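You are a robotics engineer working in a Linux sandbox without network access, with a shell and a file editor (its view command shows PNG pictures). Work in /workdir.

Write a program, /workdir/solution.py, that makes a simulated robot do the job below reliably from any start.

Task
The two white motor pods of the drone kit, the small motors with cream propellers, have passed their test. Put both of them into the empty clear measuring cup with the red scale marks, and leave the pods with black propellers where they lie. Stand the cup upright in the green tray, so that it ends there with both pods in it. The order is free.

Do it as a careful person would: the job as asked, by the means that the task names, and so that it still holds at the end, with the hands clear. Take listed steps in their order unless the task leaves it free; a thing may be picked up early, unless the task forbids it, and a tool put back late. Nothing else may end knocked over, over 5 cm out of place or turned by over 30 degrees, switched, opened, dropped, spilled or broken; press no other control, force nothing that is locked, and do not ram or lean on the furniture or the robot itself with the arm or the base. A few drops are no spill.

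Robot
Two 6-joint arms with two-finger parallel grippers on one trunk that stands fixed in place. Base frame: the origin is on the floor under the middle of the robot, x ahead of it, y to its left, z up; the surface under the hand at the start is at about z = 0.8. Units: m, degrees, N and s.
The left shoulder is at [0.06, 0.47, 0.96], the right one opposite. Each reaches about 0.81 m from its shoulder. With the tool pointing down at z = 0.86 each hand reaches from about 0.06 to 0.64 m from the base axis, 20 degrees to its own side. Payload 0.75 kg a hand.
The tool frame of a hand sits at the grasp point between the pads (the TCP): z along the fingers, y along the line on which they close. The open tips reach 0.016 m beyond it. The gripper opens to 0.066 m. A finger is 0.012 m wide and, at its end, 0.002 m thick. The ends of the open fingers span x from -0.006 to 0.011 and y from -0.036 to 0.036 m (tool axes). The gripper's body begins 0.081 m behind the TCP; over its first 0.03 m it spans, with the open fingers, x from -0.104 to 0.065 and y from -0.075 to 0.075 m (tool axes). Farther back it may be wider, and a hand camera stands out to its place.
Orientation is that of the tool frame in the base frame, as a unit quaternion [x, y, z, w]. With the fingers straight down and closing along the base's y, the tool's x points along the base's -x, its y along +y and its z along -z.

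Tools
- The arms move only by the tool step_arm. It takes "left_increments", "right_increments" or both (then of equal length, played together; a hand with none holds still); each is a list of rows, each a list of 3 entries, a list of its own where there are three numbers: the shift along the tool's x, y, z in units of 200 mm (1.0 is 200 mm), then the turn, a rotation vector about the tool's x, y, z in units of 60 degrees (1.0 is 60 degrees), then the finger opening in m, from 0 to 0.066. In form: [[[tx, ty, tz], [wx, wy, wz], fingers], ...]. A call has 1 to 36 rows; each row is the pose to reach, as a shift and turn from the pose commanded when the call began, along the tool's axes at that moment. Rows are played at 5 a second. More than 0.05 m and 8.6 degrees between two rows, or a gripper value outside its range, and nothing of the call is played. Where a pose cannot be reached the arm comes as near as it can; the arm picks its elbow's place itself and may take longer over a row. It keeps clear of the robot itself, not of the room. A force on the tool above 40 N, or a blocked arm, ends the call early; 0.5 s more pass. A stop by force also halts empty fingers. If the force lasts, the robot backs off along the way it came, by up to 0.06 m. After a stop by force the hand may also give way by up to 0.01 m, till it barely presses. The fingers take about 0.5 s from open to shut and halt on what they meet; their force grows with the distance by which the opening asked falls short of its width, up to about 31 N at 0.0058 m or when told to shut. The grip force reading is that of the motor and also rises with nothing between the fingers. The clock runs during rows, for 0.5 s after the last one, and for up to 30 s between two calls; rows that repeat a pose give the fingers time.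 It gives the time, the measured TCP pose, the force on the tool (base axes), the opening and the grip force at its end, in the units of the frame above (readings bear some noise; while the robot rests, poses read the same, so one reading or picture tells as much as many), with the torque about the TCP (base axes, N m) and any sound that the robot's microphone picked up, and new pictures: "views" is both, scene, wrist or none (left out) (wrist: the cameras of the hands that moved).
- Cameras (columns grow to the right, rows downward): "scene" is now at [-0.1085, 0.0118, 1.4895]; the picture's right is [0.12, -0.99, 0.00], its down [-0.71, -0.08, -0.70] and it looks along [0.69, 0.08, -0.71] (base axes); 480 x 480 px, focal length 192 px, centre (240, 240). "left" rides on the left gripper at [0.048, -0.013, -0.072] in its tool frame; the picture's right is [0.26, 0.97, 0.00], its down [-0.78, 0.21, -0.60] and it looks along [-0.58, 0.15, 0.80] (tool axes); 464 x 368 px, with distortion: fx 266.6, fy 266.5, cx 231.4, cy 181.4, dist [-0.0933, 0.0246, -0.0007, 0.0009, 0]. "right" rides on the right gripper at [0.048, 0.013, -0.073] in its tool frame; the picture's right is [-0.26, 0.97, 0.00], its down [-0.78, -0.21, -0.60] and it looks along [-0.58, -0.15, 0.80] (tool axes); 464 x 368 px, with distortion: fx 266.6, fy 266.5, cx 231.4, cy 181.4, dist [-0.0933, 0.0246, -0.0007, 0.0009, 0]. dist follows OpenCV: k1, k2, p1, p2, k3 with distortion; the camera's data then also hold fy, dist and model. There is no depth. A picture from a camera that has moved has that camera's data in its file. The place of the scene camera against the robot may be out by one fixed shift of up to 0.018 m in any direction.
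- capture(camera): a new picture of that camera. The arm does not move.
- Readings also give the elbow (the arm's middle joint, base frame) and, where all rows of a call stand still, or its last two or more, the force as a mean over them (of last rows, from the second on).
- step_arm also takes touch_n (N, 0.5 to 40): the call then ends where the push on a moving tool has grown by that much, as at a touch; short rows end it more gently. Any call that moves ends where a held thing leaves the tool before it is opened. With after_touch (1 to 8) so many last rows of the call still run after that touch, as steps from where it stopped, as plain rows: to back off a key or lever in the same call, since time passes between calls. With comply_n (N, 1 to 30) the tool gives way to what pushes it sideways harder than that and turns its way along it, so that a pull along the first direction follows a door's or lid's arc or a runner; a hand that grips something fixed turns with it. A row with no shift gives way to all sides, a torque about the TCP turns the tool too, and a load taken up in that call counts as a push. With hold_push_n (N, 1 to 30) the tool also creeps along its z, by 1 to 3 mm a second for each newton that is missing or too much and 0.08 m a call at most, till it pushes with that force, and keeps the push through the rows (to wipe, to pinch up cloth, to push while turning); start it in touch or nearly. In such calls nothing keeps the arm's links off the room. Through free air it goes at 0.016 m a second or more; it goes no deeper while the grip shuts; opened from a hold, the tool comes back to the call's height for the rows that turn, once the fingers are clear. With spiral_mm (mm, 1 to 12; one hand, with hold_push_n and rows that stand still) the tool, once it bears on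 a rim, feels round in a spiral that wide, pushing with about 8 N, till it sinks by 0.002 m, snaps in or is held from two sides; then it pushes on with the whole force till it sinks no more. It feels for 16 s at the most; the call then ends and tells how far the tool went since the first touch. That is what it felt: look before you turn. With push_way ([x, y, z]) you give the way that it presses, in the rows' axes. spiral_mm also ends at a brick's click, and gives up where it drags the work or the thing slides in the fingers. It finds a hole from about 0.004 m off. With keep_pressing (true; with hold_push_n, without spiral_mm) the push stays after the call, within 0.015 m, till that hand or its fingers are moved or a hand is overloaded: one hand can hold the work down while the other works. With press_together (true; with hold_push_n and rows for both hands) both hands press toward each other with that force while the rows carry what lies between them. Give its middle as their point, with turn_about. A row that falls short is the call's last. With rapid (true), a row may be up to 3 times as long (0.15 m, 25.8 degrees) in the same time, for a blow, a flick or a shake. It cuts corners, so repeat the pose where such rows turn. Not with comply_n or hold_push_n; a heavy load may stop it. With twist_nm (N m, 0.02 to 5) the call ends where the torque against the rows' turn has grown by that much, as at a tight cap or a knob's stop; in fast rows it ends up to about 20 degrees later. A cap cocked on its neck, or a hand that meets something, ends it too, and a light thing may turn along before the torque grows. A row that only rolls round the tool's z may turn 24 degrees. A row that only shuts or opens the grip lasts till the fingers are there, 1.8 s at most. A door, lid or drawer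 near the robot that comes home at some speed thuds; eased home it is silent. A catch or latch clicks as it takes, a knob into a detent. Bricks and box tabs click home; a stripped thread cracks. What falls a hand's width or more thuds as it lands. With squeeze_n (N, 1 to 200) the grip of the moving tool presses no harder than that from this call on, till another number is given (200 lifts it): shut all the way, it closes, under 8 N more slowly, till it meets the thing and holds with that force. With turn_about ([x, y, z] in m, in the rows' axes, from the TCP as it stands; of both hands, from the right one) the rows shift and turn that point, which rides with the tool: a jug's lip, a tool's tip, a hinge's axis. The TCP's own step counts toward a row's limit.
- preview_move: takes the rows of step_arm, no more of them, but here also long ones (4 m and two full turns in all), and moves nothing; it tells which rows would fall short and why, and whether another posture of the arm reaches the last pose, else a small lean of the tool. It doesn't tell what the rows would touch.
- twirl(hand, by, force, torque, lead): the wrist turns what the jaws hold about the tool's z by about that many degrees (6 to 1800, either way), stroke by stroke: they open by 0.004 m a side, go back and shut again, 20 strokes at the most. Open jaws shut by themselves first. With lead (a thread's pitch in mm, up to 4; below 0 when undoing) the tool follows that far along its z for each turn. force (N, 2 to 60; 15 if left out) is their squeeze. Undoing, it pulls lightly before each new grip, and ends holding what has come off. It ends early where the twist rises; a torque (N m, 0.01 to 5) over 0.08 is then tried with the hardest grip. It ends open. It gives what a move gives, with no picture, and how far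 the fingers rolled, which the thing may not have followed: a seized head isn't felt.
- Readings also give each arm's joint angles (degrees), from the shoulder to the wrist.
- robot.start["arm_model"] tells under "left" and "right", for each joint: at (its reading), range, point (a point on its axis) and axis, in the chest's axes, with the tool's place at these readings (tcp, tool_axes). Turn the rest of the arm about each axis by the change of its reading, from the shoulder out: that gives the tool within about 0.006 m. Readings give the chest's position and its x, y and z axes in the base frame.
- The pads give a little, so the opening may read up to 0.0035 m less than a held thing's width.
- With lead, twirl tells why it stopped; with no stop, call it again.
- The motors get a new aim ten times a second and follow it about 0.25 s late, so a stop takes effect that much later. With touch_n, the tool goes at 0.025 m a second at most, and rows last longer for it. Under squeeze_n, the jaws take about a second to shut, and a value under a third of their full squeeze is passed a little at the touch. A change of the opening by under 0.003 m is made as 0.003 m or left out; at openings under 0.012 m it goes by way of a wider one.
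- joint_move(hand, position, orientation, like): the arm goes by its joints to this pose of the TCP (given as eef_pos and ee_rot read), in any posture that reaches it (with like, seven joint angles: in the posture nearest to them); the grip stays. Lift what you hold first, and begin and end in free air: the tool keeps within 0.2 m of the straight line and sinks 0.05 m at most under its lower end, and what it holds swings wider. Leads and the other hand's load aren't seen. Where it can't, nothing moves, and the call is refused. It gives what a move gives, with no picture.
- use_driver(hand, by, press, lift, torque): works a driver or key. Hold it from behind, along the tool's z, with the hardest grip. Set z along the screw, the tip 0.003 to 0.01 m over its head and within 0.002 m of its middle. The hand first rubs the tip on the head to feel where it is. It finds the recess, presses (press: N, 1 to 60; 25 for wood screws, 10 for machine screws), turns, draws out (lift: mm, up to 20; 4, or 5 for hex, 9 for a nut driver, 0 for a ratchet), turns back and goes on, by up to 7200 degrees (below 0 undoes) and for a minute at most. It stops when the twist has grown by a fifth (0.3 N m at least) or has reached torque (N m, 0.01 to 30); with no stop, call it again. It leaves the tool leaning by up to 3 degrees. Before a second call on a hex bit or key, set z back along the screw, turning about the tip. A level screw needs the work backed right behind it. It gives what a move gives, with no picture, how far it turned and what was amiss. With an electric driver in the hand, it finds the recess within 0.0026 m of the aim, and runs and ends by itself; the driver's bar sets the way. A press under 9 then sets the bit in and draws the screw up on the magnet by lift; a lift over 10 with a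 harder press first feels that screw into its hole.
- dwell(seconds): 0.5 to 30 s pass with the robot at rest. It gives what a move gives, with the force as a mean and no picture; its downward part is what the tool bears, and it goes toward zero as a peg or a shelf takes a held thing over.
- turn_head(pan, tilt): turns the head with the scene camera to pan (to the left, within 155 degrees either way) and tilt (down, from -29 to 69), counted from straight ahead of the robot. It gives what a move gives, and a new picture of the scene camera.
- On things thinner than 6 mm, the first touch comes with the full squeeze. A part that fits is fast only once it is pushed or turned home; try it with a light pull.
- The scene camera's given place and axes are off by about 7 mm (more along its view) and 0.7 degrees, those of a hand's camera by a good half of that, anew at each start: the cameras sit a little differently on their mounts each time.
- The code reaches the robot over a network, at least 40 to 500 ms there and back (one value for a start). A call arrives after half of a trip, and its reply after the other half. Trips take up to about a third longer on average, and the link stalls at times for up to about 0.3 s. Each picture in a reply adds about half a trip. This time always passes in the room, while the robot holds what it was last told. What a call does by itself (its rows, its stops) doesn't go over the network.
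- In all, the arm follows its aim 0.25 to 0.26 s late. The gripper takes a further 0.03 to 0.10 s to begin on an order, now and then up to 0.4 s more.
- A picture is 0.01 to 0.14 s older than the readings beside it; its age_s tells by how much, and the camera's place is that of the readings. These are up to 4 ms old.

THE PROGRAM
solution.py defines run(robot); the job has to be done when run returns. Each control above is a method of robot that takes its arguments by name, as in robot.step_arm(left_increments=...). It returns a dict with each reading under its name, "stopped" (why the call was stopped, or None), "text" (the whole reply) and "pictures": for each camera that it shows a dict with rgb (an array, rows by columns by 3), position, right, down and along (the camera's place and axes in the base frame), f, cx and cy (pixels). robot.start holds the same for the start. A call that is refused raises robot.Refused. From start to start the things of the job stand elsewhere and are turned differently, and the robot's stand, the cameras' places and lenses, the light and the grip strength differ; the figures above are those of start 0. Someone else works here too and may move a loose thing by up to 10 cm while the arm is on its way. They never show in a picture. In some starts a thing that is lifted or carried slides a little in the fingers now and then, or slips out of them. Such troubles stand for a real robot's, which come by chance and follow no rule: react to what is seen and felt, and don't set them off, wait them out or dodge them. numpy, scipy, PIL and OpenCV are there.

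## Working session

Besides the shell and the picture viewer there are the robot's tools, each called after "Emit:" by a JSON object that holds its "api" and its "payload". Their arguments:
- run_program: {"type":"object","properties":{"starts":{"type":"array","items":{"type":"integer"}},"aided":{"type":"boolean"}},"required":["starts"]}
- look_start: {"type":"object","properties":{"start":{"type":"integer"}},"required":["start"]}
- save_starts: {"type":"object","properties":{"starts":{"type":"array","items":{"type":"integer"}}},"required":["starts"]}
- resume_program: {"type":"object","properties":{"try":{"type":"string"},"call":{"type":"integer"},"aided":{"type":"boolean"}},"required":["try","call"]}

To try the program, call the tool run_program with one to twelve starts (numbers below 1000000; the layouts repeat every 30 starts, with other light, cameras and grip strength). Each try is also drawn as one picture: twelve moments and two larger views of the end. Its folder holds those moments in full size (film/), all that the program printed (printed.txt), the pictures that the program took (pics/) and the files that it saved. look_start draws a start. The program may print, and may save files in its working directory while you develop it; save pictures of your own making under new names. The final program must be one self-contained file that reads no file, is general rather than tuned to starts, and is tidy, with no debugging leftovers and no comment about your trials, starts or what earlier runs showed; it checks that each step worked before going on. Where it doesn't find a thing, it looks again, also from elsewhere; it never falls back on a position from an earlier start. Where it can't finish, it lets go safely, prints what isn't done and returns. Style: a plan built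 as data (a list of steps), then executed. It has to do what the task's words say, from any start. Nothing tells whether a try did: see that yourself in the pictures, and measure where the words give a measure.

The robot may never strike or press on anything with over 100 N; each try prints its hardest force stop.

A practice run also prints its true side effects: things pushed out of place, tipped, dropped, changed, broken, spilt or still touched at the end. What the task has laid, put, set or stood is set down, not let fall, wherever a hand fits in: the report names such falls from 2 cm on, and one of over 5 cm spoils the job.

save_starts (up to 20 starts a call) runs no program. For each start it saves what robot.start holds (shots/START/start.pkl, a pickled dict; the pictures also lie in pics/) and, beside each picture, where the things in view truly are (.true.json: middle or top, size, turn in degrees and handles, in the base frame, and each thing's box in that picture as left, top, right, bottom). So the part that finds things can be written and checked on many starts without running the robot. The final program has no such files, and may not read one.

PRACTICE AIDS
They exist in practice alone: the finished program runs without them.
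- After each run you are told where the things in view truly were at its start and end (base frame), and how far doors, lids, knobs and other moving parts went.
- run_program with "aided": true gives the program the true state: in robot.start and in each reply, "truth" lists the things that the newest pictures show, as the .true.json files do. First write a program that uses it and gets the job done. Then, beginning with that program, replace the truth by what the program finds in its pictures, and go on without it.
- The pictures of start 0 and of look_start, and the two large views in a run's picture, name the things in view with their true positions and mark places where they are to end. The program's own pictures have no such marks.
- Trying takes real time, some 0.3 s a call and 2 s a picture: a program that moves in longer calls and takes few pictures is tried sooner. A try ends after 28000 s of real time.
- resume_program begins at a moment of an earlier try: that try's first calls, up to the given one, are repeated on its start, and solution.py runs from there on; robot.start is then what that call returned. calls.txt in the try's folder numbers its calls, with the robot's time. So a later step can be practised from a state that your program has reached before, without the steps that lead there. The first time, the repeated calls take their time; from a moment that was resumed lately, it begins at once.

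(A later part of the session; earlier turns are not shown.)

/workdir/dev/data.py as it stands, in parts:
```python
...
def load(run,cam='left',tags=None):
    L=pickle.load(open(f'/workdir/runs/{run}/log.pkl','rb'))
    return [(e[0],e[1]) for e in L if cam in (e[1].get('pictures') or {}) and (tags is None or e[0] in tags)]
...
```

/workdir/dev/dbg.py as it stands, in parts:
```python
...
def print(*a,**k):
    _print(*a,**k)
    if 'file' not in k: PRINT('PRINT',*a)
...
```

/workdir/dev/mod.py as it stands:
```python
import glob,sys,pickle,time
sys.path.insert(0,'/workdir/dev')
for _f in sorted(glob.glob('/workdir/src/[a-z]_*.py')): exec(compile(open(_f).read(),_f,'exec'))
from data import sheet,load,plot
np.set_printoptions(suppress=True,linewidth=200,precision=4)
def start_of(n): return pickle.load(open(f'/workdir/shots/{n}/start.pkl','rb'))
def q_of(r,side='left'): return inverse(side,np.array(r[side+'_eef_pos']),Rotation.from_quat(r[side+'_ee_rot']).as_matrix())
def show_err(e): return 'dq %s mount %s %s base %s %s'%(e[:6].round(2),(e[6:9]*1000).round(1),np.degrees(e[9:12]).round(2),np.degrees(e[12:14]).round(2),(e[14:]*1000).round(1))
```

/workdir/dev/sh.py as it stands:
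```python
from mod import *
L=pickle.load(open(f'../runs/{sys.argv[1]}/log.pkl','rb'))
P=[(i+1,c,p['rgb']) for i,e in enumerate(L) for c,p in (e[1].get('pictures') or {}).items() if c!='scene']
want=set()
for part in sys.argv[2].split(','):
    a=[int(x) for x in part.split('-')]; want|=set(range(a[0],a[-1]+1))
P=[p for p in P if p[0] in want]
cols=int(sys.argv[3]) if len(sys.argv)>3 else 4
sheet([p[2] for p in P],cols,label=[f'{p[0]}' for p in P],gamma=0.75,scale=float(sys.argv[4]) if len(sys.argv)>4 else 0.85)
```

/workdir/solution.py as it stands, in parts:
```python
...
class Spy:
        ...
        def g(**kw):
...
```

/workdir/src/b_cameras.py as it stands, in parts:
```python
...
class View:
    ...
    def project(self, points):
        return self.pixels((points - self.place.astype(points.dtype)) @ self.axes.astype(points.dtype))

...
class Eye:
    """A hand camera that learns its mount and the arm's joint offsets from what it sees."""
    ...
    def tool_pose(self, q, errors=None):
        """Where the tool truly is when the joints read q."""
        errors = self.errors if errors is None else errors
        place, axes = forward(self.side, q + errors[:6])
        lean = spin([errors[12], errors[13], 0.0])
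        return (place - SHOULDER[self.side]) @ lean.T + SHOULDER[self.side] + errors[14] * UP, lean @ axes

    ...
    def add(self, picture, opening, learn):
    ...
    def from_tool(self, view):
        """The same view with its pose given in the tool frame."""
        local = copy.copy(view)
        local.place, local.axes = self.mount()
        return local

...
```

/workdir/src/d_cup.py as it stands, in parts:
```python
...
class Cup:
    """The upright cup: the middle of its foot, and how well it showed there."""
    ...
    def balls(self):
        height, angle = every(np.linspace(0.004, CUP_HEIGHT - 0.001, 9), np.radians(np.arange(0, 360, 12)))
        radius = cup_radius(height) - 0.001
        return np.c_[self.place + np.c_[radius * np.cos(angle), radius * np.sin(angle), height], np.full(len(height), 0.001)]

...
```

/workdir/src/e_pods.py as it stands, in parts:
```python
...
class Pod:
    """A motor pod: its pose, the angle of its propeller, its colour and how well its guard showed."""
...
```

Emit:
{"api": "run_program", "payload": {"starts": [51,52,53,54,55,56,57]}}

```text
start 51: the program ran to its end; ended at 476 s after 203 calls; force stops 0; side effects: none; picture: runs/021_start51/film.png
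truly, at the start (base frame, m): measuring cup middle [0.317, 0.23, 0.84], turned 162.0 degrees; white clockwise motor pod middle [0.578, 0.052, 0.816], turned -63.0 degrees; green pass tray top [0.373, -0.04, 0.803], turned 9.0 degrees; duster middle [0.32, -0.639, 0.804], its own corners [[0.226, -0.564, 0.801], [0.236, -0.733, 0.801], [0.416, -0.72, 0.801], [0.403, -0.557, 0.801]], 95% lying open; spare clockwise propeller middle [0.504, -0.666, 0.807], turned -98.0 degrees; hub power key middle [0.523, 0.373, 0.806], slid to -0.0 (shut 0.0, open 0.002); spare anticlockwise propeller middle [0.526, -0.67, 0.807], turned -95.0 degrees; flight cell middle [0.51, -0.564, 0.804], turned 32.0 degrees; spare clockwise propeller middle [0.548, -0.674, 0.807], turned -92.0 degrees; arm card middle [0.497, 0.184, 0.804], turned 177.0 degrees; flight hub middle [0.55, 0.4, 0.809], turned -90.0 degrees; propeller tray middle [0.56, -0.67, 0.809], turned -90.0 degrees; spare anticlockwise propeller middle [0.57, -0.666, 0.807], turned -89.0 degrees; guide cover middle [0.56, 0.19, 0.803], turned to -0.0 degrees (shut 0.0, open 178.0); build guide middle [0.56, 0.19, 0.802], turned -86.0 degrees; spare clockwise propeller middle [0.592, -0.67, 0.807], turned -86.0 degrees
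truly, at the end (base frame, m): white clockwise motor pod middle [0.375, -0.04, 0.876], turned -58.0 degrees; measuring cup middle [0.374, -0.041, 0.844], turned 151.0 degrees; white clockwise motor pod middle [0.374, -0.043, 0.866], turned -21.0 degrees; green pass tray top [0.373, -0.04, 0.803], turned 9.0 degrees; flight hub middle [0.55, 0.4, 0.809], turned -90.0 degrees; guide cover middle [0.56, 0.19, 0.803], turned to -0.0 degrees (shut 0.0, open 178.0); arm card middle [0.591, 0.181, 0.806], turned 180.0 degrees; duster middle [0.32, -0.639, 0.804], its own corners [[0.226, -0.564, 0.801], [0.236, -0.733, 0.801], [0.416, -0.72, 0.801], [0.403, -0.557, 0.801]], 95% lying open; arm card middle [0.497, 0.184, 0.804], turned 177.0 degrees; mixing pot middle [0.7, 0.25, 0.82], turned -90.0 degrees; spare clockwise propeller middle [0.504, -0.666, 0.807], turned -98.0 degrees; spare anticlockwise propeller middle [0.526, -0.67, 0.807], turned -95.0 degrees; flight cell middle [0.51, -0.564, 0.804], turned 32.0 degrees; spare clockwise propeller middle [0.548, -0.674, 0.807], turned -92.0 degrees; propeller tray middle [0.56, -0.67, 0.809], turned -90.0 degrees; spare anticlockwise propeller middle [0.57, -0.666, 0.807], turned -89.0 degrees
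truly, parts that move: hub power key slides from 0 (shut) to 2 (open) mm: -0 at the start, -0 to -0 on the way, -0 at the end; guide cover turns from 0 (shut) to 178 (open) degrees: -0 at the start, -0 to -0 on the way, -0 at the end; test key slides from 0 (shut) to 2 (open) mm: -0 at the start, -0 to -0 on the way, -0 at the end; propeller turns from 0 (shut) to 360 (open) degrees: 0 at the start, 0 to 8.1 on the way, 0 at the end; propeller turns from 0 (shut) to 360 (open) degrees: 0 at the start, 0 to 0.2 on the way, 0.2 at the end; propeller turns from 0 (shut) to 360 (open) degrees: 1.3 at the start, 1.3 to 1.3 on the way, 1.3 at the end; propeller turns from 0 (shut) to 360 (open) degrees: 0 at the start, 0 to 0 on the way, 0 at the end; propeller turns from 0 (shut) to 360 (open) degrees: 0 at the start, 0 to 1.8 on the way, 1.8 at the end
Trying to find the cup and see what is in it: the cup has been moved.
Both white pods are in the cup, and the cup stands in the tray.

start 52: the program ran to its end; ended at 543 s after 218 calls; force stops 0; side effects: none; picture: runs/021_start52/film.png
truly, at the start (base frame, m): white clockwise motor pod middle [0.654, 0.169, 0.82], turned 2.0 degrees; measuring cup middle [0.363, 0.116, 0.84], turned 62.0 degrees; white clockwise motor pod middle [0.578, 0.102, 0.816], turned -63.0 degrees; green pass tray top [0.267, -0.033, 0.803], turned 87.0 degrees; pass tray middle [0.267, -0.033, 0.811], turned 87.0 degrees; arm card middle [0.497, 0.234, 0.804], turned 177.0 degrees; zip bag middle [0.508, 0.118, 0.803], its own corners [[0.462, 0.15, 0.804], [0.458, 0.092, 0.805], [0.552, 0.086, 0.802], [0.556, 0.144, 0.805]], 100% lying open; charging lead middle [0.507, 0.12, 0.801]; USB plug middle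 [0.518, 0.124, 0.803], turned -124.0 degrees; guide cover middle [0.56, 0.24, 0.803], turned to -0.0 degrees (shut 0.0, open 178.0); build guide middle [0.56, 0.24, 0.802], turned -86.0 degrees; parts list middle [0.565, 0.239, 0.8], its own corners [[0.487, 0.287, 0.8], [0.494, 0.18, 0.8], [0.644, 0.19, 0.8], [0.636, 0.298, 0.8]], 100% lying open; black anticlockwise motor pod middle [0.589, 0.166, 0.821], turned 87.0 degrees; propeller middle [0.586, 0.123, 0.821], turned to 0.0 degrees (shut 0.0, open 360.0); arm card middle [0.591, 0.231, 0.806], turned 180.0 degrees; arm card middle [0.597, 0.242, 0.804], turned -180.0 degrees
truly, at the end (base frame, m): white clockwise motor pod middle [0.266, -0.03, 0.873], turned -131.0 degrees; measuring cup middle [0.267, -0.036, 0.844], turned 61.0 degrees; white clockwise motor pod middle [0.261, -0.037, 0.865], turned -66.0 degrees; green pass tray top [0.267, -0.033, 0.803], turned 87.0 degrees; guide cover middle [0.56, 0.24, 0.803], turned to -0.0 degrees (shut 0.0, open 178.0); arm card middle [0.591, 0.231, 0.806], turned 180.0 degrees; arm card middle [0.597, 0.242, 0.804], turned -180.0 degrees; arm card middle [0.497, 0.234, 0.804], turned 177.0 degrees; black anticlockwise motor pod middle [0.589, 0.166, 0.821], turned 87.0 degrees; charger start key middle [0.603, -0.436, 0.833], slid to -0.0 (shut 0.0, open 0.002); charger mode slider middle [0.602, -0.366, 0.838], slid to 0.0 (shut 0.0, open 0.032); mixing pot middle [0.7, 0.3, 0.82], turned -90.0 degrees; flight cell middle [0.518, -0.458, 0.804], turned 19.0 degrees; flight cell middle [0.51, -0.402, 0.804], turned 6.0 degrees; flight hub middle [0.55, 0.45, 0.809], turned -90.0 degrees; flight cell middle [0.51, -0.514, 0.804], turned 32.0 degrees
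truly, parts that move: guide cover turns from 0 (shut) to 178 (open) degrees: -0 at the start, -0 to -0 on the way, -0 at the end; propeller turns from 0 (shut) to 360 (open) degrees: 0 at the start, 0 to 25.1 on the way, 18.3 at the end; charger mode slider slides from 0 (shut) to 32 (open) mm: 0 at the start, 0 to 0 on the way, 0 at the end; throttle dial turns from 0 (shut) to 120 (open) degrees: 0 at the start, 0 to 0 on the way, 0 at the end; propeller turns from 0 (shut) to 360 (open) degrees: 1.3 at the start, 1.3 to 1.3 on the way, 1.3 at the end; propeller turns from 0 (shut) to 360 (open) degrees: 0 at the start, 0 to 0.7 on the way, 0.7 at the end; hub power key slides from 0 (shut) to 2 (open) mm: -0 at the start, -0 to -0 on the way, -0 at the end; charger start key slides from 0 (shut) to 2 (open) mm: -0 at the start, -0 to -0 on the way, -0 at the end
Both white pods are in the cup, and the cup stands in the tray.

start 53: the program ran to its end; ended at 425 s after 198 calls; force stops 0; side effects: none; picture: runs/021_start53/film.png
truly, at the start (base frame, m): measuring cup middle [0.272, 0.065, 0.84], turned -21.0 degrees; green pass tray top [0.279, -0.135, 0.803], turned -146.0 degrees; pass tray middle [0.279, -0.135, 0.811], turned -146.0 degrees; torn arm card middle [0.516, 0.728, 0.801], turned -96.0 degrees; arm card middle [0.532, -0.025, 0.801], turned -88.0 degrees; throttle dial middle [0.6, -0.22, 0.852], turned to 0.0 degrees (shut 0.0, open 120.0); remote throttle middle [0.642, 0.652, 0.836], slid to 0.0 (shut 0.0, open 0.036); zip bag middle [0.508, 0.118, 0.803], its own corners [[0.462, 0.15, 0.804], [0.458, 0.092, 0.805], [0.552, 0.086, 0.802], [0.556, 0.144, 0.805]], 100% lying open; flight cell middle [0.518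, -0.346, 0.804], turned -7.0 degrees; remote power key middle [0.643, 0.598, 0.831], slid to -0.0 (shut 0.0, open 0.002); thrust stand middle [0.63, -0.18, 0.846], turned -90.0 degrees
truly, at the end (base frame, m): white clockwise motor pod middle [0.277, -0.137, 0.875], turned 132.0 degrees; measuring cup middle [0.279, -0.136, 0.844], turned -22.0 degrees; white clockwise motor pod middle [0.283, -0.13, 0.865], turned 156.0 degrees; green pass tray top [0.279, -0.135, 0.803], turned -146.0 degrees; guide cover middle [0.56, 0.24, 0.803], turned to -0.0 degrees (shut 0.0, open 178.0); build guide middle [0.56, 0.24, 0.802], turned -87.0 degrees; arm card middle [0.591, 0.231, 0.806], turned 180.0 degrees; arm card middle [0.597, 0.242, 0.804], turned -180.0 degrees; arm card middle [0.497, 0.234, 0.804], turned 177.0 degrees; black anticlockwise motor pod middle [0.589, 0.166, 0.821], turned 87.0 degrees; propeller middle [0.601, 0.184, 0.806], turned to 1.3 degrees (shut 0.0, open 360.0); mixing pot middle [0.7, 0.3, 0.82], turned -90.0 degrees; charger start key middle [0.603, -0.436, 0.833], slid to -0.0 (shut 0.0, open 0.002); flight hub middle [0.55, 0.45, 0.809], turned -90.0 degrees; flight cell middle [0.518, -0.458, 0.804], turned 19.0 degrees; flight cell middle [0.51, -0.402, 0.804], turned 6.0 degrees
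truly, parts that move: throttle dial turns from 0 (shut) to 120 (open) degrees: 0 at the start, 0 to 0 on the way, 0 at the end; remote throttle slides from 0 (shut) to 36 (open) mm: 0 at the start, 0 to 0 on the way, 0 at the end; remote power key slides from 0 (shut) to 2 (open) mm: -0 at the start, -0 to -0 on the way, -0 at the end; charger start key slides from 0 (shut) to 2 (open) mm: -0 at the start, -0 to -0 on the way, -0 at the end; charger mode slider slides from 0 (shut) to 32 (open) mm: 0 at the start, 0 to 0 on the way, 0 at the end; guide cover turns from 0 (shut) to 178 (open) degrees: -0 at the start, -0 to -0 on the way, -0 at the end; propeller turns from 0 (shut) to 360 (open) degrees: 1.3 at the start, 1.3 to 1.3 on the way, 1.3 at the end; hub power key slides from 0 (shut) to 2 (open) mm: -0 at the start, -0 to -0 on the way, -0 at the end
Both white pods are in the cup, and the cup stands in the tray.

start 54: the program ran to its end; ended at 546 s after 229 calls; force stops 0; side effects: none; picture: runs/021_start54/film.png
truly, at the start (base frame, m): white clockwise motor pod middle [0.654, 0.119, 0.82], turned 2.0 degrees; measuring cup middle [0.26, 0.048, 0.84], turned 147.0 degrees; white clockwise motor pod middle [0.578, 0.052, 0.816], turned -63.0 degrees; green pass tray top [0.267, -0.111, 0.803], turned 45.0 degrees; pass tray middle [0.267, -0.111, 0.811], turned 45.0 degrees; torn arm card middle [0.515, 0.678, 0.801], turned -96.0 degrees; arm card middle [0.532, -0.074, 0.801], turned -88.0 degrees; zip bag middle [0.508, 0.068, 0.803], its own corners [[0.462, 0.1, 0.804], [0.458, 0.042, 0.805], [0.552, 0.036, 0.802], [0.556, 0.094, 0.805]], 100% lying open; charging lead middle [0.507, 0.07, 0.801]; remote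 throttle middle [0.642, 0.602, 0.836], slid to 0.0 (shut 0.0, open 0.036); propeller middle [0.586, 0.073, 0.821], turned to 0.0 degrees (shut 0.0, open 360.0); reject tray middle [0.64, 0.85, 0.811], turned -90.0 degrees; throttle dial middle [0.6, -0.27, 0.852], turned to 0.0 degrees (shut 0.0, open 120.0); arm card middle [0.497, 0.184, 0.804], turned 177.0 degrees; drone canopy middle [0.618, 0.011, 0.809], turned -90.0 degrees
truly, at the end (base frame, m): white clockwise motor pod middle [0.271, -0.108, 0.872], turned -177.0 degrees; measuring cup middle [0.267, -0.113, 0.844], turned 130.0 degrees; white clockwise motor pod middle [0.261, -0.111, 0.865], turned -103.0 degrees; green pass tray top [0.267, -0.111, 0.803], turned 45.0 degrees; flight hub middle [0.55, 0.4, 0.809], turned -90.0 degrees; guide cover middle [0.56, 0.191, 0.803], turned to -0.0 degrees (shut 0.0, open 178.0); build guide middle [0.56, 0.191, 0.802], turned -86.0 degrees; arm card middle [0.597, 0.192, 0.804], turned -180.0 degrees; arm card middle [0.591, 0.181, 0.806], turned 180.0 degrees; arm card middle [0.497, 0.184, 0.804], turned 177.0 degrees; charger mode slider middle [0.602, -0.416, 0.838], slid to 0.0 (shut 0.0, open 0.032); flight cell middle [0.51, -0.452, 0.804], turned 6.0 degrees; charger start key middle [0.603, -0.486, 0.833], slid to -0.0 (shut 0.0, open 0.002); mixing pot middle [0.7, 0.25, 0.82], turned -90.0 degrees; flight cell middle [0.518, -0.396, 0.804], turned -7.0 degrees; flight cell middle [0.518, -0.508, 0.804], turned 19.0 degrees
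truly, parts that move: remote throttle slides from 0 (shut) to 36 (open) mm: 0 at the start, 0 to 0 on the way, 0 at the end; propeller turns from 0 (shut) to 360 (open) degrees: 0 at the start, 0 to 10 on the way, 10 at the end; throttle dial turns from 0 (shut) to 120 (open) degrees: 0 at the start, 0 to 0 on the way, 0 at the end; charger mode slider slides from 0 (shut) to 32 (open) mm: 0 at the start, 0 to 0 on the way, 0 at the end; thrust stand switch turns from 0 (shut) to 24 (open) degrees: 0 at the start, 0 to 0 on the way, 0 at the end; guide cover turns from 0 (shut) to 178 (open) degrees: -0 at the start, -0 to -0 on the way, -0 at the end; hub power key slides from 0 (shut) to 2 (open) mm: -0 at the start, -0 to -0 on the way, -0 at the end; propeller turns from 0 (shut) to 360 (open) degrees: 0 at the start, 0 to 0.8 on the way, 0.8 at the end
Trying to find the cup and see what is in it: the cup has been moved.
Both white pods are in the cup, and the cup stands in the tray.

start 55: the program ran to its end; ended at 482 s after 227 calls; force stops 0; side effects: none; picture: runs/021_start55/film.png
truly, at the start (base frame, m): white clockwise motor pod middle [0.654, 0.119, 0.82], turned 2.0 degrees; measuring cup middle [0.301, 0.2, 0.84], turned -101.0 degrees; white clockwise motor pod middle [0.578, 0.052, 0.816], turned -63.0 degrees; green pass tray top [0.31, -0.197, 0.803], turned 133.0 degrees; pass tray middle [0.31, -0.197, 0.811], turned 133.0 degrees; arm card middle [0.497, 0.184, 0.804], turned 177.0 degrees; zip bag middle [0.508, 0.068, 0.803], its own corners [[0.462, 0.1, 0.804], [0.458, 0.042, 0.805], [0.552, 0.036, 0.802], [0.556, 0.094, 0.805]], 100% lying open; charging lead middle [0.507, 0.07, 0.801]; USB plug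 middle [0.518, 0.074, 0.803], turned -124.0 degrees; arm card middle [0.532, -0.074, 0.801], turned -88.0 degrees; guide cover middle [0.56, 0.191, 0.803], turned to -0.0 degrees (shut 0.0, open 178.0); build guide middle [0.56, 0.191, 0.802], turned -86.0 degrees; black anticlockwise motor pod middle [0.589, 0.116, 0.821], turned 87.0 degrees; propeller middle [0.586, 0.073, 0.821], turned to 0.0 degrees (shut 0.0, open 360.0); arm card middle [0.591, 0.181, 0.806], turned 180.0 degrees; arm card middle [0.597, 0.192, 0.804], turned -180.0 degrees
truly, at the end (base frame, m): white clockwise motor pod middle [0.309, -0.197, 0.875], turned -81.0 degrees; measuring cup middle [0.309, -0.198, 0.844], turned -102.0 degrees; white clockwise motor pod middle [0.303, -0.201, 0.865], turned -52.0 degrees; green pass tray top [0.31, -0.197, 0.803], turned 133.0 degrees; charger mode slider middle [0.602, -0.416, 0.838], slid to 0.0 (shut 0.0, open 0.032); charger start key middle [0.603, -0.486, 0.833], slid to -0.0 (shut 0.0, open 0.002); guide cover middle [0.56, 0.191, 0.803], turned to -0.0 degrees (shut 0.0, open 178.0); build guide middle [0.56, 0.191, 0.802], turned -86.0 degrees; flight hub middle [0.55, 0.4, 0.809], turned -90.0 degrees; arm card middle [0.597, 0.192, 0.804], turned -180.0 degrees; arm card middle [0.591, 0.181, 0.806], turned 180.0 degrees; arm card middle [0.497, 0.184, 0.804], turned 177.0 degrees; flight cell middle [0.518, -0.396, 0.804], turned -7.0 degrees; flight cell middle [0.51, -0.452, 0.804], turned 6.0 degrees; cell charger middle [0.64, -0.45, 0.817], turned -90.0 degrees; throttle dial middle [0.6, -0.27, 0.852], turned to 0.0 degrees (shut 0.0, open 120.0)
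truly, parts that move: guide cover turns from 0 (shut) to 178 (open) degrees: -0 at the start, -0 to -0 on the way, -0 at the end; propeller turns from 0 (shut) to 360 (open) degrees: 0 at the start, -0.2 to 24.4 on the way, 1.3 at the end; throttle dial turns from 0 (shut) to 120 (open) degrees: 0 at the start, 0 to 0 on the way, 0 at the end; thrust stand switch turns from 0 (shut) to 24 (open) degrees: 0 at the start, 0 to 0 on the way, 0 at the end; hub power key slides from 0 (shut) to 2 (open) mm: -0 at the start, -0 to -0 on the way, -0 at the end; charger mode slider slides from 0 (shut) to 32 (open) mm: 0 at the start, 0 to 0 on the way, 0 at the end; bottom third parts cabinet drawer slides from 0 (shut) to 125 (open) mm: 0 at the start, 0 to 0 on the way, 0 at the end; bottom second parts cabinet drawer slides from 0 (shut) to 125 (open) mm: 0 at the start, 0 to 0 on the way, 0 at the end
Both white pods are in the cup, and the cup stands in the tray.

start 56: the program ran to its end; ended at 433 s after 197 calls; force stops 0; side effects: none; picture: runs/021_start56/film.png
truly, at the start (base frame, m): white clockwise motor pod middle [0.654, 0.119, 0.82], turned 2.0 degrees; measuring cup middle [0.408, 0.08, 0.84], turned -124.0 degrees; white clockwise motor pod middle [0.578, 0.052, 0.816], turned -63.0 degrees; green pass tray top [0.332, -0.057, 0.803], turned -167.0 degrees; pass tray middle [0.332, -0.057, 0.811], turned -167.0 degrees; arm card middle [0.497, 0.184, 0.804], turned 177.0 degrees; guide cover middle [0.56, 0.19, 0.803], turned to -0.0 degrees (shut 0.0, open 178.0); build guide middle [0.56, 0.19, 0.802], turned -86.0 degrees; hub power key middle [0.523, 0.373, 0.806], slid to -0.0 (shut 0.0, open 0.002); parts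 list middle [0.565, 0.189, 0.8], its own corners [[0.487, 0.237, 0.8], [0.494, 0.13, 0.8], [0.644, 0.14, 0.8], [0.636, 0.248, 0.8]], 100% lying open; zip bag middle [0.508, 0.068, 0.803], its own corners [[0.462, 0.1, 0.804], [0.458, 0.042, 0.805], [0.552, 0.036, 0.802], [0.556, 0.094, 0.805]], 100% lying open; charging lead middle [0.507, 0.07, 0.801]; arm card middle [0.591, 0.181, 0.806], turned 180.0 degrees; arm card middle [0.597, 0.192, 0.804], turned -180.0 degrees; black anticlockwise motor pod middle [0.589, 0.116, 0.821], turned 87.0 degrees; arm card middle [0.532, -0.075, 0.801], turned -88.0 degrees
truly, at the end (base frame, m): white clockwise motor pod middle [0.328, -0.066, 0.872], turned -140.0 degrees; measuring cup middle [0.328, -0.071, 0.844], turned -124.0 degrees; white clockwise motor pod middle [0.321, -0.073, 0.865], turned -68.0 degrees; green pass tray top [0.332, -0.057, 0.803], turned -167.0 degrees; guide cover middle [0.56, 0.19, 0.803], turned to -0.0 degrees (shut 0.0, open 178.0); arm card middle [0.597, 0.192, 0.804], turned -180.0 degrees; flight hub middle [0.55, 0.4, 0.809], turned -90.0 degrees; charger mode slider middle [0.602, -0.416, 0.838], slid to 0.0 (shut 0.0, open 0.032); arm card middle [0.591, 0.181, 0.806], turned 180.0 degrees; arm card middle [0.497, 0.184, 0.804], turned 177.0 degrees; charger start key middle [0.603, -0.486, 0.833], slid to -0.0 (shut 0.0, open 0.002); mixing pot middle [0.7, 0.25, 0.82], turned -90.0 degrees; flight cell middle [0.51, -0.452, 0.804], turned 6.0 degrees; flight cell middle [0.518, -0.396, 0.804], turned -7.0 degrees; black anticlockwise motor pod middle [0.589, 0.116, 0.821], turned 87.0 degrees; flight cell middle [0.518, -0.508, 0.804], turned 19.0 degrees
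truly, parts that move: guide cover turns from 0 (shut) to 178 (open) degrees: -0 at the start, -0 to -0 on the way, -0 at the end; hub power key slides from 0 (shut) to 2 (open) mm: -0 at the start, -0 to -0 on the way, -0 at the end; throttle dial turns from 0 (shut) to 120 (open) degrees: 0 at the start, 0 to 0 on the way, 0 at the end; propeller turns from 0 (shut) to 360 (open) degrees: 1.3 at the start, 0 to 9.1 on the way, 9.1 at the end; charger mode slider slides from 0 (shut) to 32 (open) mm: 0 at the start, 0 to 0 on the way, 0 at the end; thrust stand switch turns from 0 (shut) to 24 (open) degrees: 0 at the start, 0 to 0 on the way, 0 at the end; propeller turns from 0 (shut) to 360 (open) degrees: 0 at the start, 0 to 0 on the way, 0 at the end; propeller turns from 0 (shut) to 360 (open) degrees: 1.3 at the start, 1.3 to 1.3 on the way, 1.3 at the end
Both white pods are in the cup, and the cup stands in the tray.

start 57: the program ran to its end; ended at 412 s after 193 calls; force stops 0; side effects: none; picture: runs/021_start57/film.png
truly, at the start (base frame, m): white clockwise motor pod middle [0.654, 0.119, 0.82], turned 2.0 degrees; measuring cup middle [0.318, 0.014, 0.84], turned -17.0 degrees; white clockwise motor pod middle [0.578, 0.052, 0.816], turned -63.0 degrees; green pass tray top [0.419, -0.136, 0.803], turned 109.0 degrees; pass tray middle [0.419, -0.136, 0.811], turned 109.0 degrees; torn arm card middle [0.516, 0.678, 0.801], turned -96.0 degrees; arm card middle [0.532, -0.075, 0.801], turned -88.0 degrees; zip bag middle [0.508, 0.068, 0.803], its own corners [[0.462, 0.1, 0.804], [0.458, 0.042, 0.805], [0.552, 0.036, 0.802], [0.556, 0.094, 0.805]], 100% lying open; charging lead middle [0.507, 0.07, 0.801];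 USB plug middle [0.518, 0.074, 0.803], turned -124.0 degrees; remote throttle middle [0.642, 0.602, 0.836], slid to 0.0 (shut 0.0, open 0.036); propeller middle [0.586, 0.073, 0.821], turned to 0.0 degrees (shut 0.0, open 360.0); reject tray middle [0.64, 0.85, 0.811], turned -90.0 degrees; arm card middle [0.497, 0.184, 0.804], turned 177.0 degrees; throttle dial middle [0.6, -0.27, 0.852], turned to 0.0 degrees (shut 0.0, open 120.0); drone canopy middle [0.618, 0.011, 0.809], turned -90.0 degrees
truly, at the end (base frame, m): white clockwise motor pod middle [0.42, -0.153, 0.873], turned -22.0 degrees; measuring cup middle [0.42, -0.137, 0.844], turned -17.0 degrees; white clockwise motor pod middle [0.42, -0.143, 0.864], turned -170.0 degrees; green pass tray top [0.419, -0.136, 0.803], turned 109.0 degrees; flight hub middle [0.55, 0.4, 0.809], turned -90.0 degrees; guide cover middle [0.56, 0.19, 0.803], turned to -0.0 degrees (shut 0.0, open 178.0); charger mode slider middle [0.602, -0.416, 0.838], slid to 0.0 (shut 0.0, open 0.032); build guide middle [0.56, 0.19, 0.802], turned -87.0 degrees; arm card middle [0.591, 0.181, 0.806], turned 180.0 degrees; arm card middle [0.497, 0.184, 0.804], turned 177.0 degrees; charger start key middle [0.603, -0.486, 0.833], slid to -0.0 (shut 0.0, open 0.002); flight cell middle [0.51, -0.452, 0.804], turned 6.0 degrees; flight cell middle [0.518, -0.396, 0.804], turned -7.0 degrees; mixing pot middle [0.7, 0.25, 0.82], turned -90.0 degrees; flight cell middle [0.518, -0.508, 0.804], turned 19.0 degrees; cell charger middle [0.64, -0.45, 0.817], turned -90.0 degrees
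truly, parts that move: remote throttle slides from 0 (shut) to 36 (open) mm: 0 at the start, 0 to 0 on the way, 0 at the end; propeller turns from 0 (shut) to 360 (open) degrees: 0 at the start, -15 to 4.6 on the way, -15 at the end; throttle dial turns from 0 (shut) to 120 (open) degrees: 0 at the start, 0 to 0 on the way, 0 at the end; charger start key slides from 0 (shut) to 2 (open) mm: -0 at the start, -0 to -0 on the way, -0 at the end; thrust stand switch turns from 0 (shut) to 24 (open) degrees: 0 at the start, 0 to 0 on the way, 0 at the end; hub power key slides from 0 (shut) to 2 (open) mm: -0 at the start, -0 to -0 on the way, -0 at the end; guide cover turns from 0 (shut) to 178 (open) degrees: -0 at the start, -0 to -0 on the way, -0 at the end; charger mode slider slides from 0 (shut) to 32 (open) mm: 0 at the start, 0 to 0 on the way, 0 at the end
Both white pods are in the cup, and the cup stands in the tray.
```

```bash
cd /workdir; grep -n "tray\|cup \[\|shut on" runs/021_start56/out.txt | cut -c1-150 | tail -14; for s in 51 52 53 54 55 57; do grep -h " tray \[" runs/021_start$s/out.txt | cut -c1-100; done
```

```text
4:33 t66 cup [0.4187 0.0877 0.8   ] 0.8199 lately [0.4186 0.0877 0.8   ] 0.7555
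24:97 t204 cup [0.4191 0.0879 0.8   ] 0.8189 lately [0.4192 0.0879 0.8   ] 0.7347
40:142 t298 cup [0.4191 0.0878 0.8   ] 0.8184 lately [0.4192 0.0879 0.8   ] 0.7328
44:142 t298 STEP find the green tray
45:149 t318 tray [ 0.3457 -0.0507  0.8   ] 15 0.8285
49:165 t360 shut on cup 0.0527 9.9
50:165 t360 STEP stand the cup in the tray
51:172 t373 tray below 1
53:189 t412 cup [ 0.3411 -0.0662  0.803 ] 0.4622 lately [ 0.3431 -0.0644  0.803 ] 0.4903
60:189 t412 STEP find the green tray
61:196 t429 tray [ 0.3457 -0.0504  0.8   ] 12 0.7377
63:PRINT Both white pods are in the cup, and the cup stands in the tray.
153 t346 tray [ 0.3691 -0.0451  0.8   ] 9 0.8546
201 t467 tray [ 0.3691 -0.045   0.8   ] 9 0.7613
168 t408 tray [ 0.2712 -0.0337  0.8   ] 90 0.849
215 t528 tray [ 0.2709 -0.033   0.8   ] 90 0.7543
149 t312 tray [ 0.2695 -0.136   0.8   ] 36 0.8523
196 t418 tray [ 0.2695 -0.136   0.8   ] 36 0.7939
186 t439 tray [ 0.2633 -0.1126  0.8   ] 45 0.8568
227 t538 tray [ 0.2632 -0.1123  0.8   ] 45 0.7729
179 t373 tray [ 0.3165 -0.1949  0.8   ] 135 0.8488
225 t474 tray [ 0.3165 -0.1948  0.8   ] 135 0.7622
144 t299 tray [ 0.4021 -0.1487  0.8   ] 108 0.8254
191 t404 tray [ 0.4019 -0.1485  0.8   ] 108 0.7215
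```

```bash
cd /workdir; sed -n 44,62p runs/021_start56/out.txt | cut -c1-170; cd dev; python - <<'EOF'
from mod import *
L=pickle.load(open('/workdir/runs/021_start56/log.pkl','rb'))
for n in range(158,180):
    nm,r,k=L[n]
    if nm=='step_arm': print(n+1,r['t'],r['left_eef_pos'],r['left_grip_width'],r['left_finger_force'],r['left_ft_force'],len(k['left_increments']))
    else: print(n+1,nm)
EOF
python sh.py 021_start56 161,172 2 1.6
```

```text
142 t298 STEP find the green tray
149 t318 tray [ 0.3457 -0.0507  0.8   ] 15 0.8285
149 t318 STEP take hold of the cup
154 t337 confirm 0.988 2
161 t350 confirm 0.8157 1
165 t360 shut on cup 0.0527 9.9
165 t360 STEP stand the cup in the tray
172 t373 tray below 1
177 t385 STEP find the cup and see what is in it
189 t412 cup [ 0.3411 -0.0662  0.803 ] 0.4622 lately [ 0.3431 -0.0644  0.803 ] 0.4903
189 t412 cup by pods [ 0.3412 -0.0662  0.803 ] 0.4628 
      <W hub [ 0.3637 -0.0613  0.8867] z [ 0.24 -0.13  0.96] b 48 s 0.46 mid [-1. -9. 69.] com [11. -8. 67.] up [ 0.23 -0.15  0.96]>
      <W hub [ 0.3332 -0.0547  0.8862] z [ 0.16 -0.05  0.99] b -20 s 0.44 mid [-10. -17.  63.] com [-14.  -6.  65.] up [-0.1  -0.13  0.99]>
189 t412 contents 
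      <W hub [ 0.3638 -0.0613  0.8867] z [ 0.24 -0.13  0.96] b 48 s 0.46 mid [ 4.  6. 69.] com [15.  7. 67.] up [ 0.23 -0.15  0.96]>
      <W hub [ 0.3331 -0.0547  0.8862] z [ 0.16 -0.05  0.99] b -20 s 0.44 mid [-6. -2. 63.] com [-10.  10.  65.] up [-0.1  -0.13  0.99]>
189 t412 STEP find the green tray
196 t429 tray [ 0.3457 -0.0504  0.8   ] 12 0.7377
196 t429 STEP take the hand away
159 349.0 [0.4365, 0.1337, 0.8872] 0.0659 0.0 [-14.6, 5.2, 4.9] 4
160 350.4 [0.4399, 0.133, 0.8886] 0.0659 0.0 [-11.1, 2.0, 3.1] 4
161 capture
162 353.3 [0.4266, 0.1006, 0.8692] 0.0659 0.0 [-9.2, 5.7, 5.4] 10
163 355.4 [0.419, 0.0845, 0.8619] 0.0659 0.0 [-13.5, 8.4, 5.9] 7
164 356.9 [0.4202, 0.0829, 0.8627] 0.0659 0.1 [-13.8, 6.1, 5.1] 4
165 360.3 [0.4198, 0.0822, 0.8624] 0.0527 9.9 [-6.1, 3.9, 3.4] 9
166 363.0 [0.4181, 0.0828, 0.895] 0.0531 11.5 [0.6, -1.6, -8.0] 10
167 366.8 [0.3448, -0.0543, 0.9022] 0.0531 11.1 [-11.0, 14.0, 4.0] 16
168 368.3 [0.3457, -0.0545, 0.9015] 0.0531 11.0 [-11.6, 11.2, 3.1] 4
169 369.7 [0.3463, -0.0541, 0.9034] 0.0531 11.3 [12.7, -13.5, -8.1] 4
170 371.2 [0.3444, -0.0529, 0.9012] 0.0531 11.4 [15.0, -14.0, -9.0] 4
171 372.6 [0.3448, -0.0539, 0.9025] 0.0531 10.4 [-12.1, 11.0, 3.7] 4
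172 capture
173 375.3 [0.3454, -0.0542, 0.876] 0.0531 10.8 [-3.2, 3.7, 7.1] 9
174 377.6 [0.3461, -0.0559, 0.8751] 0.0531 10.9 [-1.8, 3.1, 13.0] 7
175 379.4 [0.3446, -0.0535, 0.8625] 0.0659 0.1 [2.2, -0.8, 5.4] 5
176 382.9 [0.3653, -0.0021, 0.8908] 0.0659 0.1 [13.3, -11.8, -8.8] 14
177 384.9 [0.3631, -0.0009, 0.9493] 0.0659 0.0 [0.5, -0.4, -9.3] 7
178 390.0 [0.3214, -0.0241, 0.9754] 0.0659 0.1 [-8.1, 16.4, -3.1] 22
179 392.5 [0.3338, -0.0459, 0.9778] 0.0659 0.2 [-8.8, 18.3, -3.4] 9
180 capture
```

View /tmp/a.png

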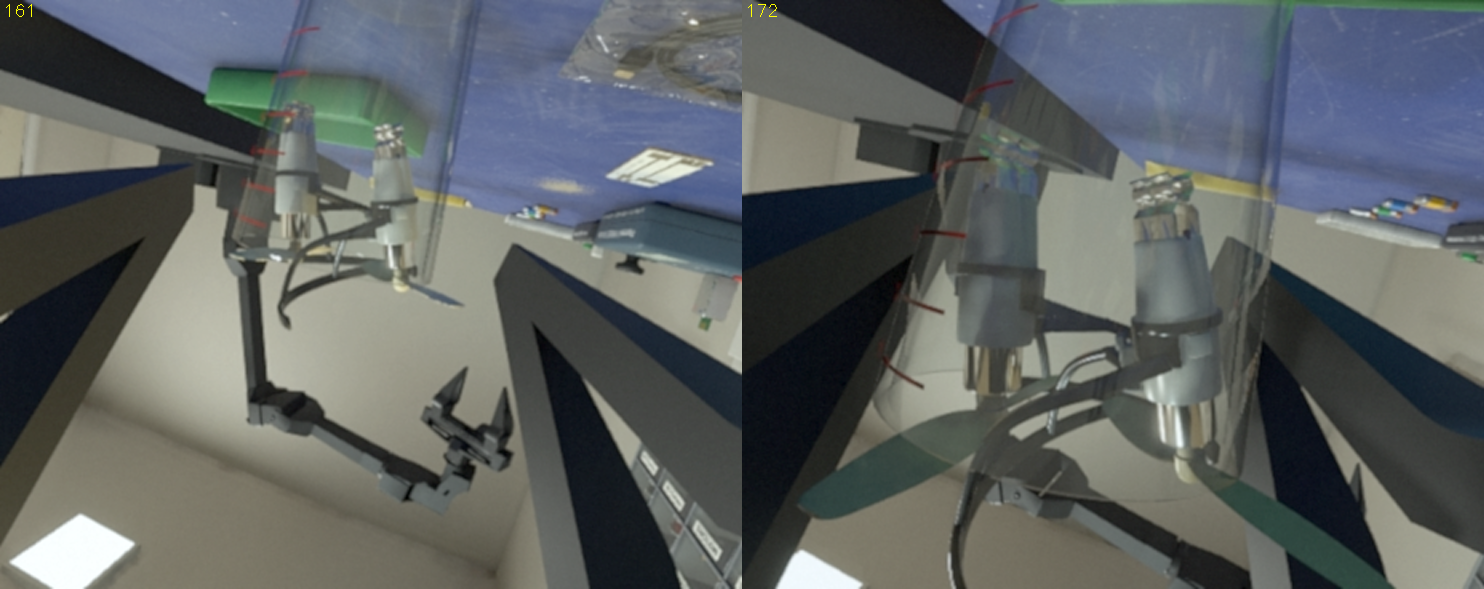

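```bash
cd /workdir/dev; cat rp.py | head -40; cat > k1.py <<'EOF'
from mod import *
from rp import views_of
run=sys.argv[1]
L=pickle.load(open(f'/workdir/runs/{run}/log.pkl','rb')); E=pickle.load(open(f'/workdir/runs/{run}/eye.pkl','rb'))
start=pickle.load(open(f'/workdir/runs/{run}/start.pkl','rb'))
eye=Eye('left',start); eye.errors=E['errors']
ng=[n for n,v in E['notes'] if v[0]=='shut on cup'][-1]; nb=[n for n,v in E['notes'] if v[0]=='tray below'][-1]
cup=[v[1] for n,v in E['notes'] if v[0]=='cup' and n<ng][-1]
pods=[v[1] for n,v in E['notes'] if v[0]=='contents' and n<ng][-1]
T=eye.tool_pose(q_of(L[ng-1][1])); print('grasp',T[0]-cup,T[1].round(2))
v=eye.from_tool(eye.add(L[nb-1][1]['pictures']['left'],0.053,False))
img=cv2.resize(v.rgb,None,fx=2,fy=2,interpolation=cv2.INTER_CUBIC)
def draw(P,c):
    for u in v.project((P-T[0])@T[1]): cv2.circle(img,tuple(np.rint(u*2+.5).astype(int).tolist()),2,c,-1)
draw(Cup(cup,1).balls()[:,:3],(255,255,0))
for p in pods: draw(Pod(p['place'],p['axes'],p['blade']).balls()[:,:3],(255,0,255))
cv2.imwrite('/tmp/a.png',img[...,::-1])
EOF
python k1.py 021_start56
```

```text
from mod import *
import os,lay
def replay(run,cal=(3,8,16),fresh=False):
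    f=f'/tmp/rp_{run}.pkl'
    if os.path.exists(f) and not fresh:
        E=pickle.load(open(f,'rb')); return E
    L=pickle.load(open(f'../runs/{run}/log.pkl','rb')); n=int(run.split('start')[1])
    st=pickle.load(open(f'../runs/{run}/start.pkl','rb')) if os.path.exists(f'../runs/{run}/start.pkl') else start_of(n)
    E=Eye('left',st); w=.066
    for e in L:
        w=e[1].get('left_grip_width',w)
        if e[0]=='capture':
            v=E.add(e[1]["pictures"]["left"],w,True); v.truth=e[1].get('truth')
            if len(E.views)-1 in cal: E.calibrate()
    E.calibrate(); pickle.dump(E,open(f,'wb')); return E
def views_of(run):
    """All left views of a full run, by call number, with the run's last calibration."""
    f=f'/tmp/vw_{run}.pkl'
    if os.path.exists(f): return pickle.load(open(f,'rb'))
    L=pickle.load(open(f'../runs/{run}/log.pkl','rb')); st=pickle.load(open(f'../runs/{run}/start.pkl','rb')); E=Eye('left',st); w=.066; V={}
    saved=pickle.load(open(f'../runs/{run}/eye.pkl','rb')) if os.path.exists(f'../runs/{run}/eye.pkl') else None
    if saved: E.errors=saved['errors']
    for i,e in enumerate(L):
        w=e[1].get('left_grip_width',w)
        if e[0]=='capture' and 'left' in e[1]['pictures']:
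            p=e[1]['pictures']['left']; learn=not saved and w>.064 and p['along'][2]<-.5 and len(E.keys)<45
            v=V[i+1]=E.add(p,w,learn=learn); v.truth=e[1].get('truth')
            if learn and len(E.keys) in (4,9,20): E.calibrate()
            if saved and i+1 in saved['poses']: v.place,v.axes=saved['poses'][i+1]
    if not saved: E.calibrate()
    E.pairs=E.keys=[]
    for v in V.values(): v.marks=None
    pickle.dump((E,V),open(f,'wb')); return E,V
def span(V,a,b): return [v for k,v in V.items() if a<=k<=b]
grasp [-0.0005 -0.0012  0.0514] [[ 0.15  0.94 -0.31]
 [ 0.39 -0.35 -0.85]
 [-0.91  0.01 -0.42]]
```

View /tmp/a.png

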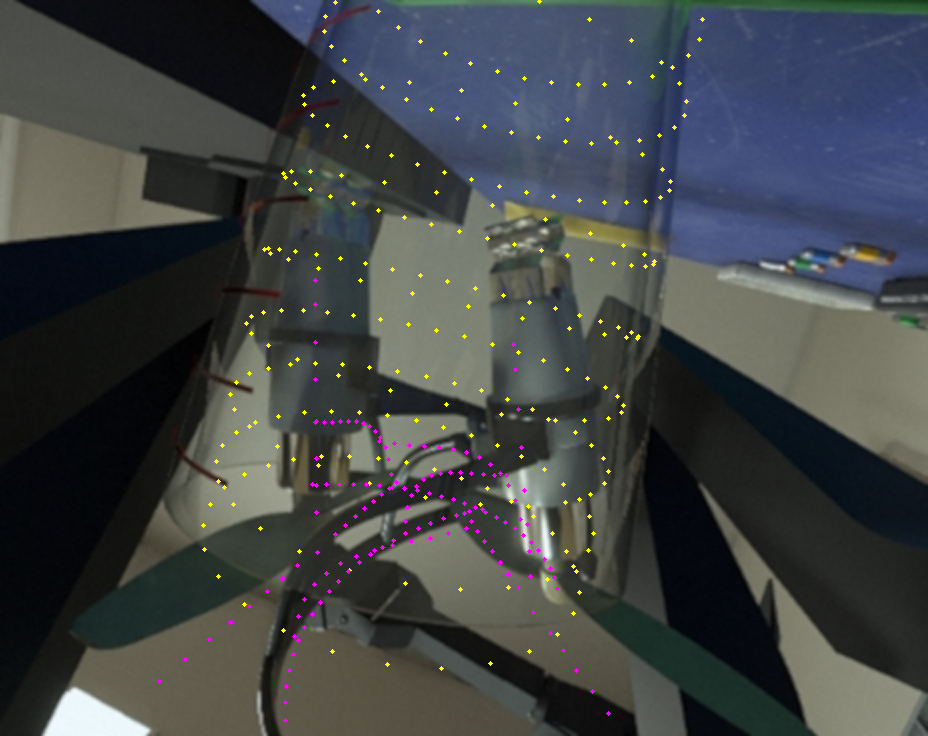

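```bash
cd /workdir/dev; cp ../solution.py /tmp/solution_dbg_021.py; python - <<'EOF'
import pickle
L=pickle.load(open('/workdir/runs/021_start56/log.pkl','rb'))
calls=[(nm,k) for nm,r,k in L[164:177] if nm!='capture']
open('/workdir/solution.py','w').write('''
CALLS=%r
def show(robot,tag):
    r=robot.capture(camera="left")
    print(tag,[{k:t.get(k) for k in ("centre","tilt")} for t in r["truth"] if t["name"]=="measuring cup"])
def run(robot):
    show(robot,"before")
    for n,(name,k) in enumerate(CALLS):
        r=getattr(robot,name)(**k)
        show(robot,(n,r["left_eef_pos"],r["left_grip_width"]))
'''%calls)
EOF
```

```text
(no output)
```

Emit:
{"api": "resume_program", "payload": {"try": "021_start56", "call": 164, "aided": true}}

```text
start 56: the program ran to its end; ended at 387 s after 25 calls; force stops 0; side effects: none; picture: runs/022_start56/film.png
truly, at the start (base frame, m): white clockwise motor pod middle [0.654, 0.119, 0.82], turned 2.0 degrees; measuring cup middle [0.408, 0.08, 0.84], turned -124.0 degrees; white clockwise motor pod middle [0.578, 0.052, 0.816], turned -63.0 degrees; green pass tray top [0.332, -0.057, 0.803], turned -167.0 degrees; pass tray middle [0.332, -0.057, 0.811], turned -167.0 degrees; arm card middle [0.497, 0.184, 0.804], turned 177.0 degrees; guide cover middle [0.56, 0.19, 0.803], turned to -0.0 degrees (shut 0.0, open 178.0); build guide middle [0.56, 0.19, 0.802], turned -86.0 degrees; hub power key middle [0.523, 0.373, 0.806], slid to -0.0 (shut 0.0, open 0.002); parts list middle [0.565, 0.189, 0.8], its own corners [[0.487, 0.237, 0.8], [0.494, 0.13, 0.8], [0.644, 0.14, 0.8], [0.636, 0.248, 0.8]], 100% lying open; zip bag middle [0.508, 0.068, 0.803], its own corners [[0.462, 0.1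, 0.804], [0.458, 0.042, 0.805], [0.552, 0.036, 0.802], [0.556, 0.094, 0.805]], 100% lying open; charging lead middle [0.507, 0.07, 0.801]; arm card middle [0.591, 0.181, 0.806], turned 180.0 degrees; arm card middle [0.597, 0.192, 0.804], turned -180.0 degrees; black anticlockwise motor pod middle [0.589, 0.116, 0.821], turned 87.0 degrees; arm card middle [0.532, -0.075, 0.801], turned -88.0 degrees
truly, at the end (base frame, m): white clockwise motor pod middle [0.325, -0.067, 0.872], turned -139.0 degrees; measuring cup middle [0.325, -0.072, 0.844], turned -124.0 degrees; white clockwise motor pod middle [0.319, -0.075, 0.865], turned -66.0 degrees; green pass tray top [0.332, -0.057, 0.803], turned -167.0 degrees; propeller middle [0.347, -0.068, 0.885], turned to -1.5 degrees (shut 0.0, open 360.0); propeller middle [0.317, -0.062, 0.884], turned to 11.8 degrees (shut 0.0, open 360.0); pass tray middle [0.332, -0.057, 0.811], turned -167.0 degrees; arm card middle [0.532, -0.075, 0.801], turned -88.0 degrees; charger mode slider middle [0.602, -0.416, 0.838], slid to 0.0 (shut 0.0, open 0.032); charger start key middle [0.603, -0.486, 0.833], slid to -0.0 (shut 0.0, open 0.002); flight cell middle [0.51, -0.452, 0.804], turned 6.0 degrees; flight cell middle [0.518, -0.396, 0.804], turned -7.0 degrees; arm card middle [0.497, 0.184, 0.804], turned 177.0 degrees; flight cell middle [0.518, -0.508, 0.804], turned 19.0 degrees; cell charger middle [0.64, -0.45, 0.817], turned -90.0 degrees; drone canopy middle [0.618, 0.011, 0.809], turned -90.0 degrees
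truly, parts that move: guide cover turns from 0 (shut) to 178 (open) degrees: -0 at the start, -0 to -0 on the way, -0 at the end; hub power key slides from 0 (shut) to 2 (open) mm: -0 at the start, -0 to -0 on the way, -0 at the end; throttle dial turns from 0 (shut) to 120 (open) degrees: 0 at the start, 0 to 0 on the way, 0 at the end; propeller turns from 0 (shut) to 360 (open) degrees: 1.3 at the start, 0 to 6.1 on the way, 6.1 at the end; thrust stand switch turns from 0 (shut) to 24 (open) degrees: 0 at the start, 0 to 0 on the way, 0 at the end; propeller turns from 0 (shut) to 360 (open) degrees: 0 at the start, 0 to 0 on the way, 0 at the end; propeller turns from 0 (shut) to 360 (open) degrees: 1.3 at the start, 1.3 to 1.3 on the way, 1.3 at the end; propeller turns from 0 (shut) to 360 (open) degrees: 0 at the start, 0 to 0 on the way, 0 at the end
before [{'centre': [0.408, 0.08, 0.84], 'tilt': 0}]
(0, [0.4196, 0.0824, 0.8625], 0.0527) [{'centre': [0.408, 0.08, 0.84], 'tilt': 0}]
(1, [0.4183, 0.0823, 0.8972], 0.0531) [{'centre': [0.406, 0.078, 0.869], 'tilt': 13}]
(2, [0.3451, -0.0545, 0.9028], 0.0531) [{'centre': [0.332, -0.059, 0.875], 'tilt': 13}]
(3, [0.3462, -0.0547, 0.9019], 0.0529) [{'centre': [0.333, -0.059, 0.874], 'tilt': 13}]
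(4, [0.3461, -0.0543, 0.9034], 0.0529) [{'centre': [0.333, -0.058, 0.875], 'tilt': 13}]
(5, [0.3444, -0.0531, 0.9017], 0.0529) [{'centre': [0.331, -0.057, 0.874], 'tilt': 13}]
(6, [0.3447, -0.0538, 0.9015], 0.0529) [{'centre': [0.332, -0.058, 0.874], 'tilt': 13}]
(7, [0.3453, -0.0544, 0.8761], 0.0529) [{'centre': [0.331, -0.058, 0.848], 'tilt': 13}]
(8, [0.3454, -0.0565, 0.8757], 0.0529) [{'centre': [0.332, -0.059, 0.848], 'tilt': 11}]
(9, [0.3446, -0.0542, 0.8623], 0.0659) [{'centre': [0.325, -0.072, 0.844], 'tilt': 0}]
(10, [0.3647, -0.0027, 0.8902], 0.0659) [{'centre': [0.325, -0.072, 0.844], 'tilt': 0}]
(11, [0.3626, -0.0013, 0.9493], 0.0659) [{'centre': [0.325, -0.072, 0.844], 'tilt': 0}]
```

```bash
cd /workdir/dev; cat > k2.py <<'EOF'
from mod import *
for f in sorted(glob.glob('/workdir/runs/0[12][0-9]_start*/eye.pkl')):
    d=f[:-8]
    try: E=pickle.load(open(f,'rb')); L=pickle.load(open(d+'/log.pkl','rb'))
    except Exception: continue
    N=E.get('notes',[]); g=[n for n,v in N if v[0]=='shut on cup']
    if not g: continue
    ng=g[-1]; eye=Eye('left',pickle.load(open(d+'/start.pkl','rb'))); eye.errors=E['errors']
    T=eye.tool_pose(q_of(L[ng-1][1])); k=ng
    while L[k][1].get('left_grip_width',0)<.06: k+=1
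    D=eye.tool_pose(q_of(L[k-1][1])); cup=[v[1] for n,v in N if v[0]=='cup' and n<ng][-1]
    tray=[v[1] for n,v in N if v[0]=='tray'][-1]; end=[v[1] for n,v in N if v[0]=='cup'][-1]
    tilts=[t.get('tilt') for nm,r,kw in L[ng:k] for t in r.get('truth',[]) if t['name']=='measuring cup']
    slides=sum('slid' in l for l in open(d+'/out.txt'))
    print(d[-11:],'h %.0f tilt %.0f cam %s'%((T[0][2]-.8)*1000,np.degrees(np.arccos(-T[1][2,2])),'under' if T[1][2,0]<0 else 'over '),'dz %.1f'%((D[0][2]-T[0][2]-.003)*1000),'off',((end-tray)[:2]*1000).round(),'w',L[ng-1][1]['left_grip_width'],L[k-1][1]['left_grip_width'],'true tilt',max(tilts,default=None),'slides',slides)
EOF
python k2.py; sed -i "s/'squeeze_n': 12/'squeeze_n': 25/" ../solution.py; grep -c "'squeeze_n': 25" ../solution.py
```

```text
1Traceback (most recent call last):
  File "/workdir/dev/k2.py", line 11, in <module>
    D=eye.tool_pose(q_of(L[k-1][1])); cup=[v[1] for n,v in N if v[0]=='cup' and n<ng][-1]
                    ~~~~^^^^^^^^^^^
  File "/workdir/dev/mod.py", line 7, in q_of
    def q_of(r,side='left'): return inverse(side,np.array(r[side+'_eef_pos']),Rotation.from_quat(r[side+'_ee_rot']).as_matrix())
                                                          ~^^^^^^^^^^^^^^^^^
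KeyError: 'left_eef_pos'
```

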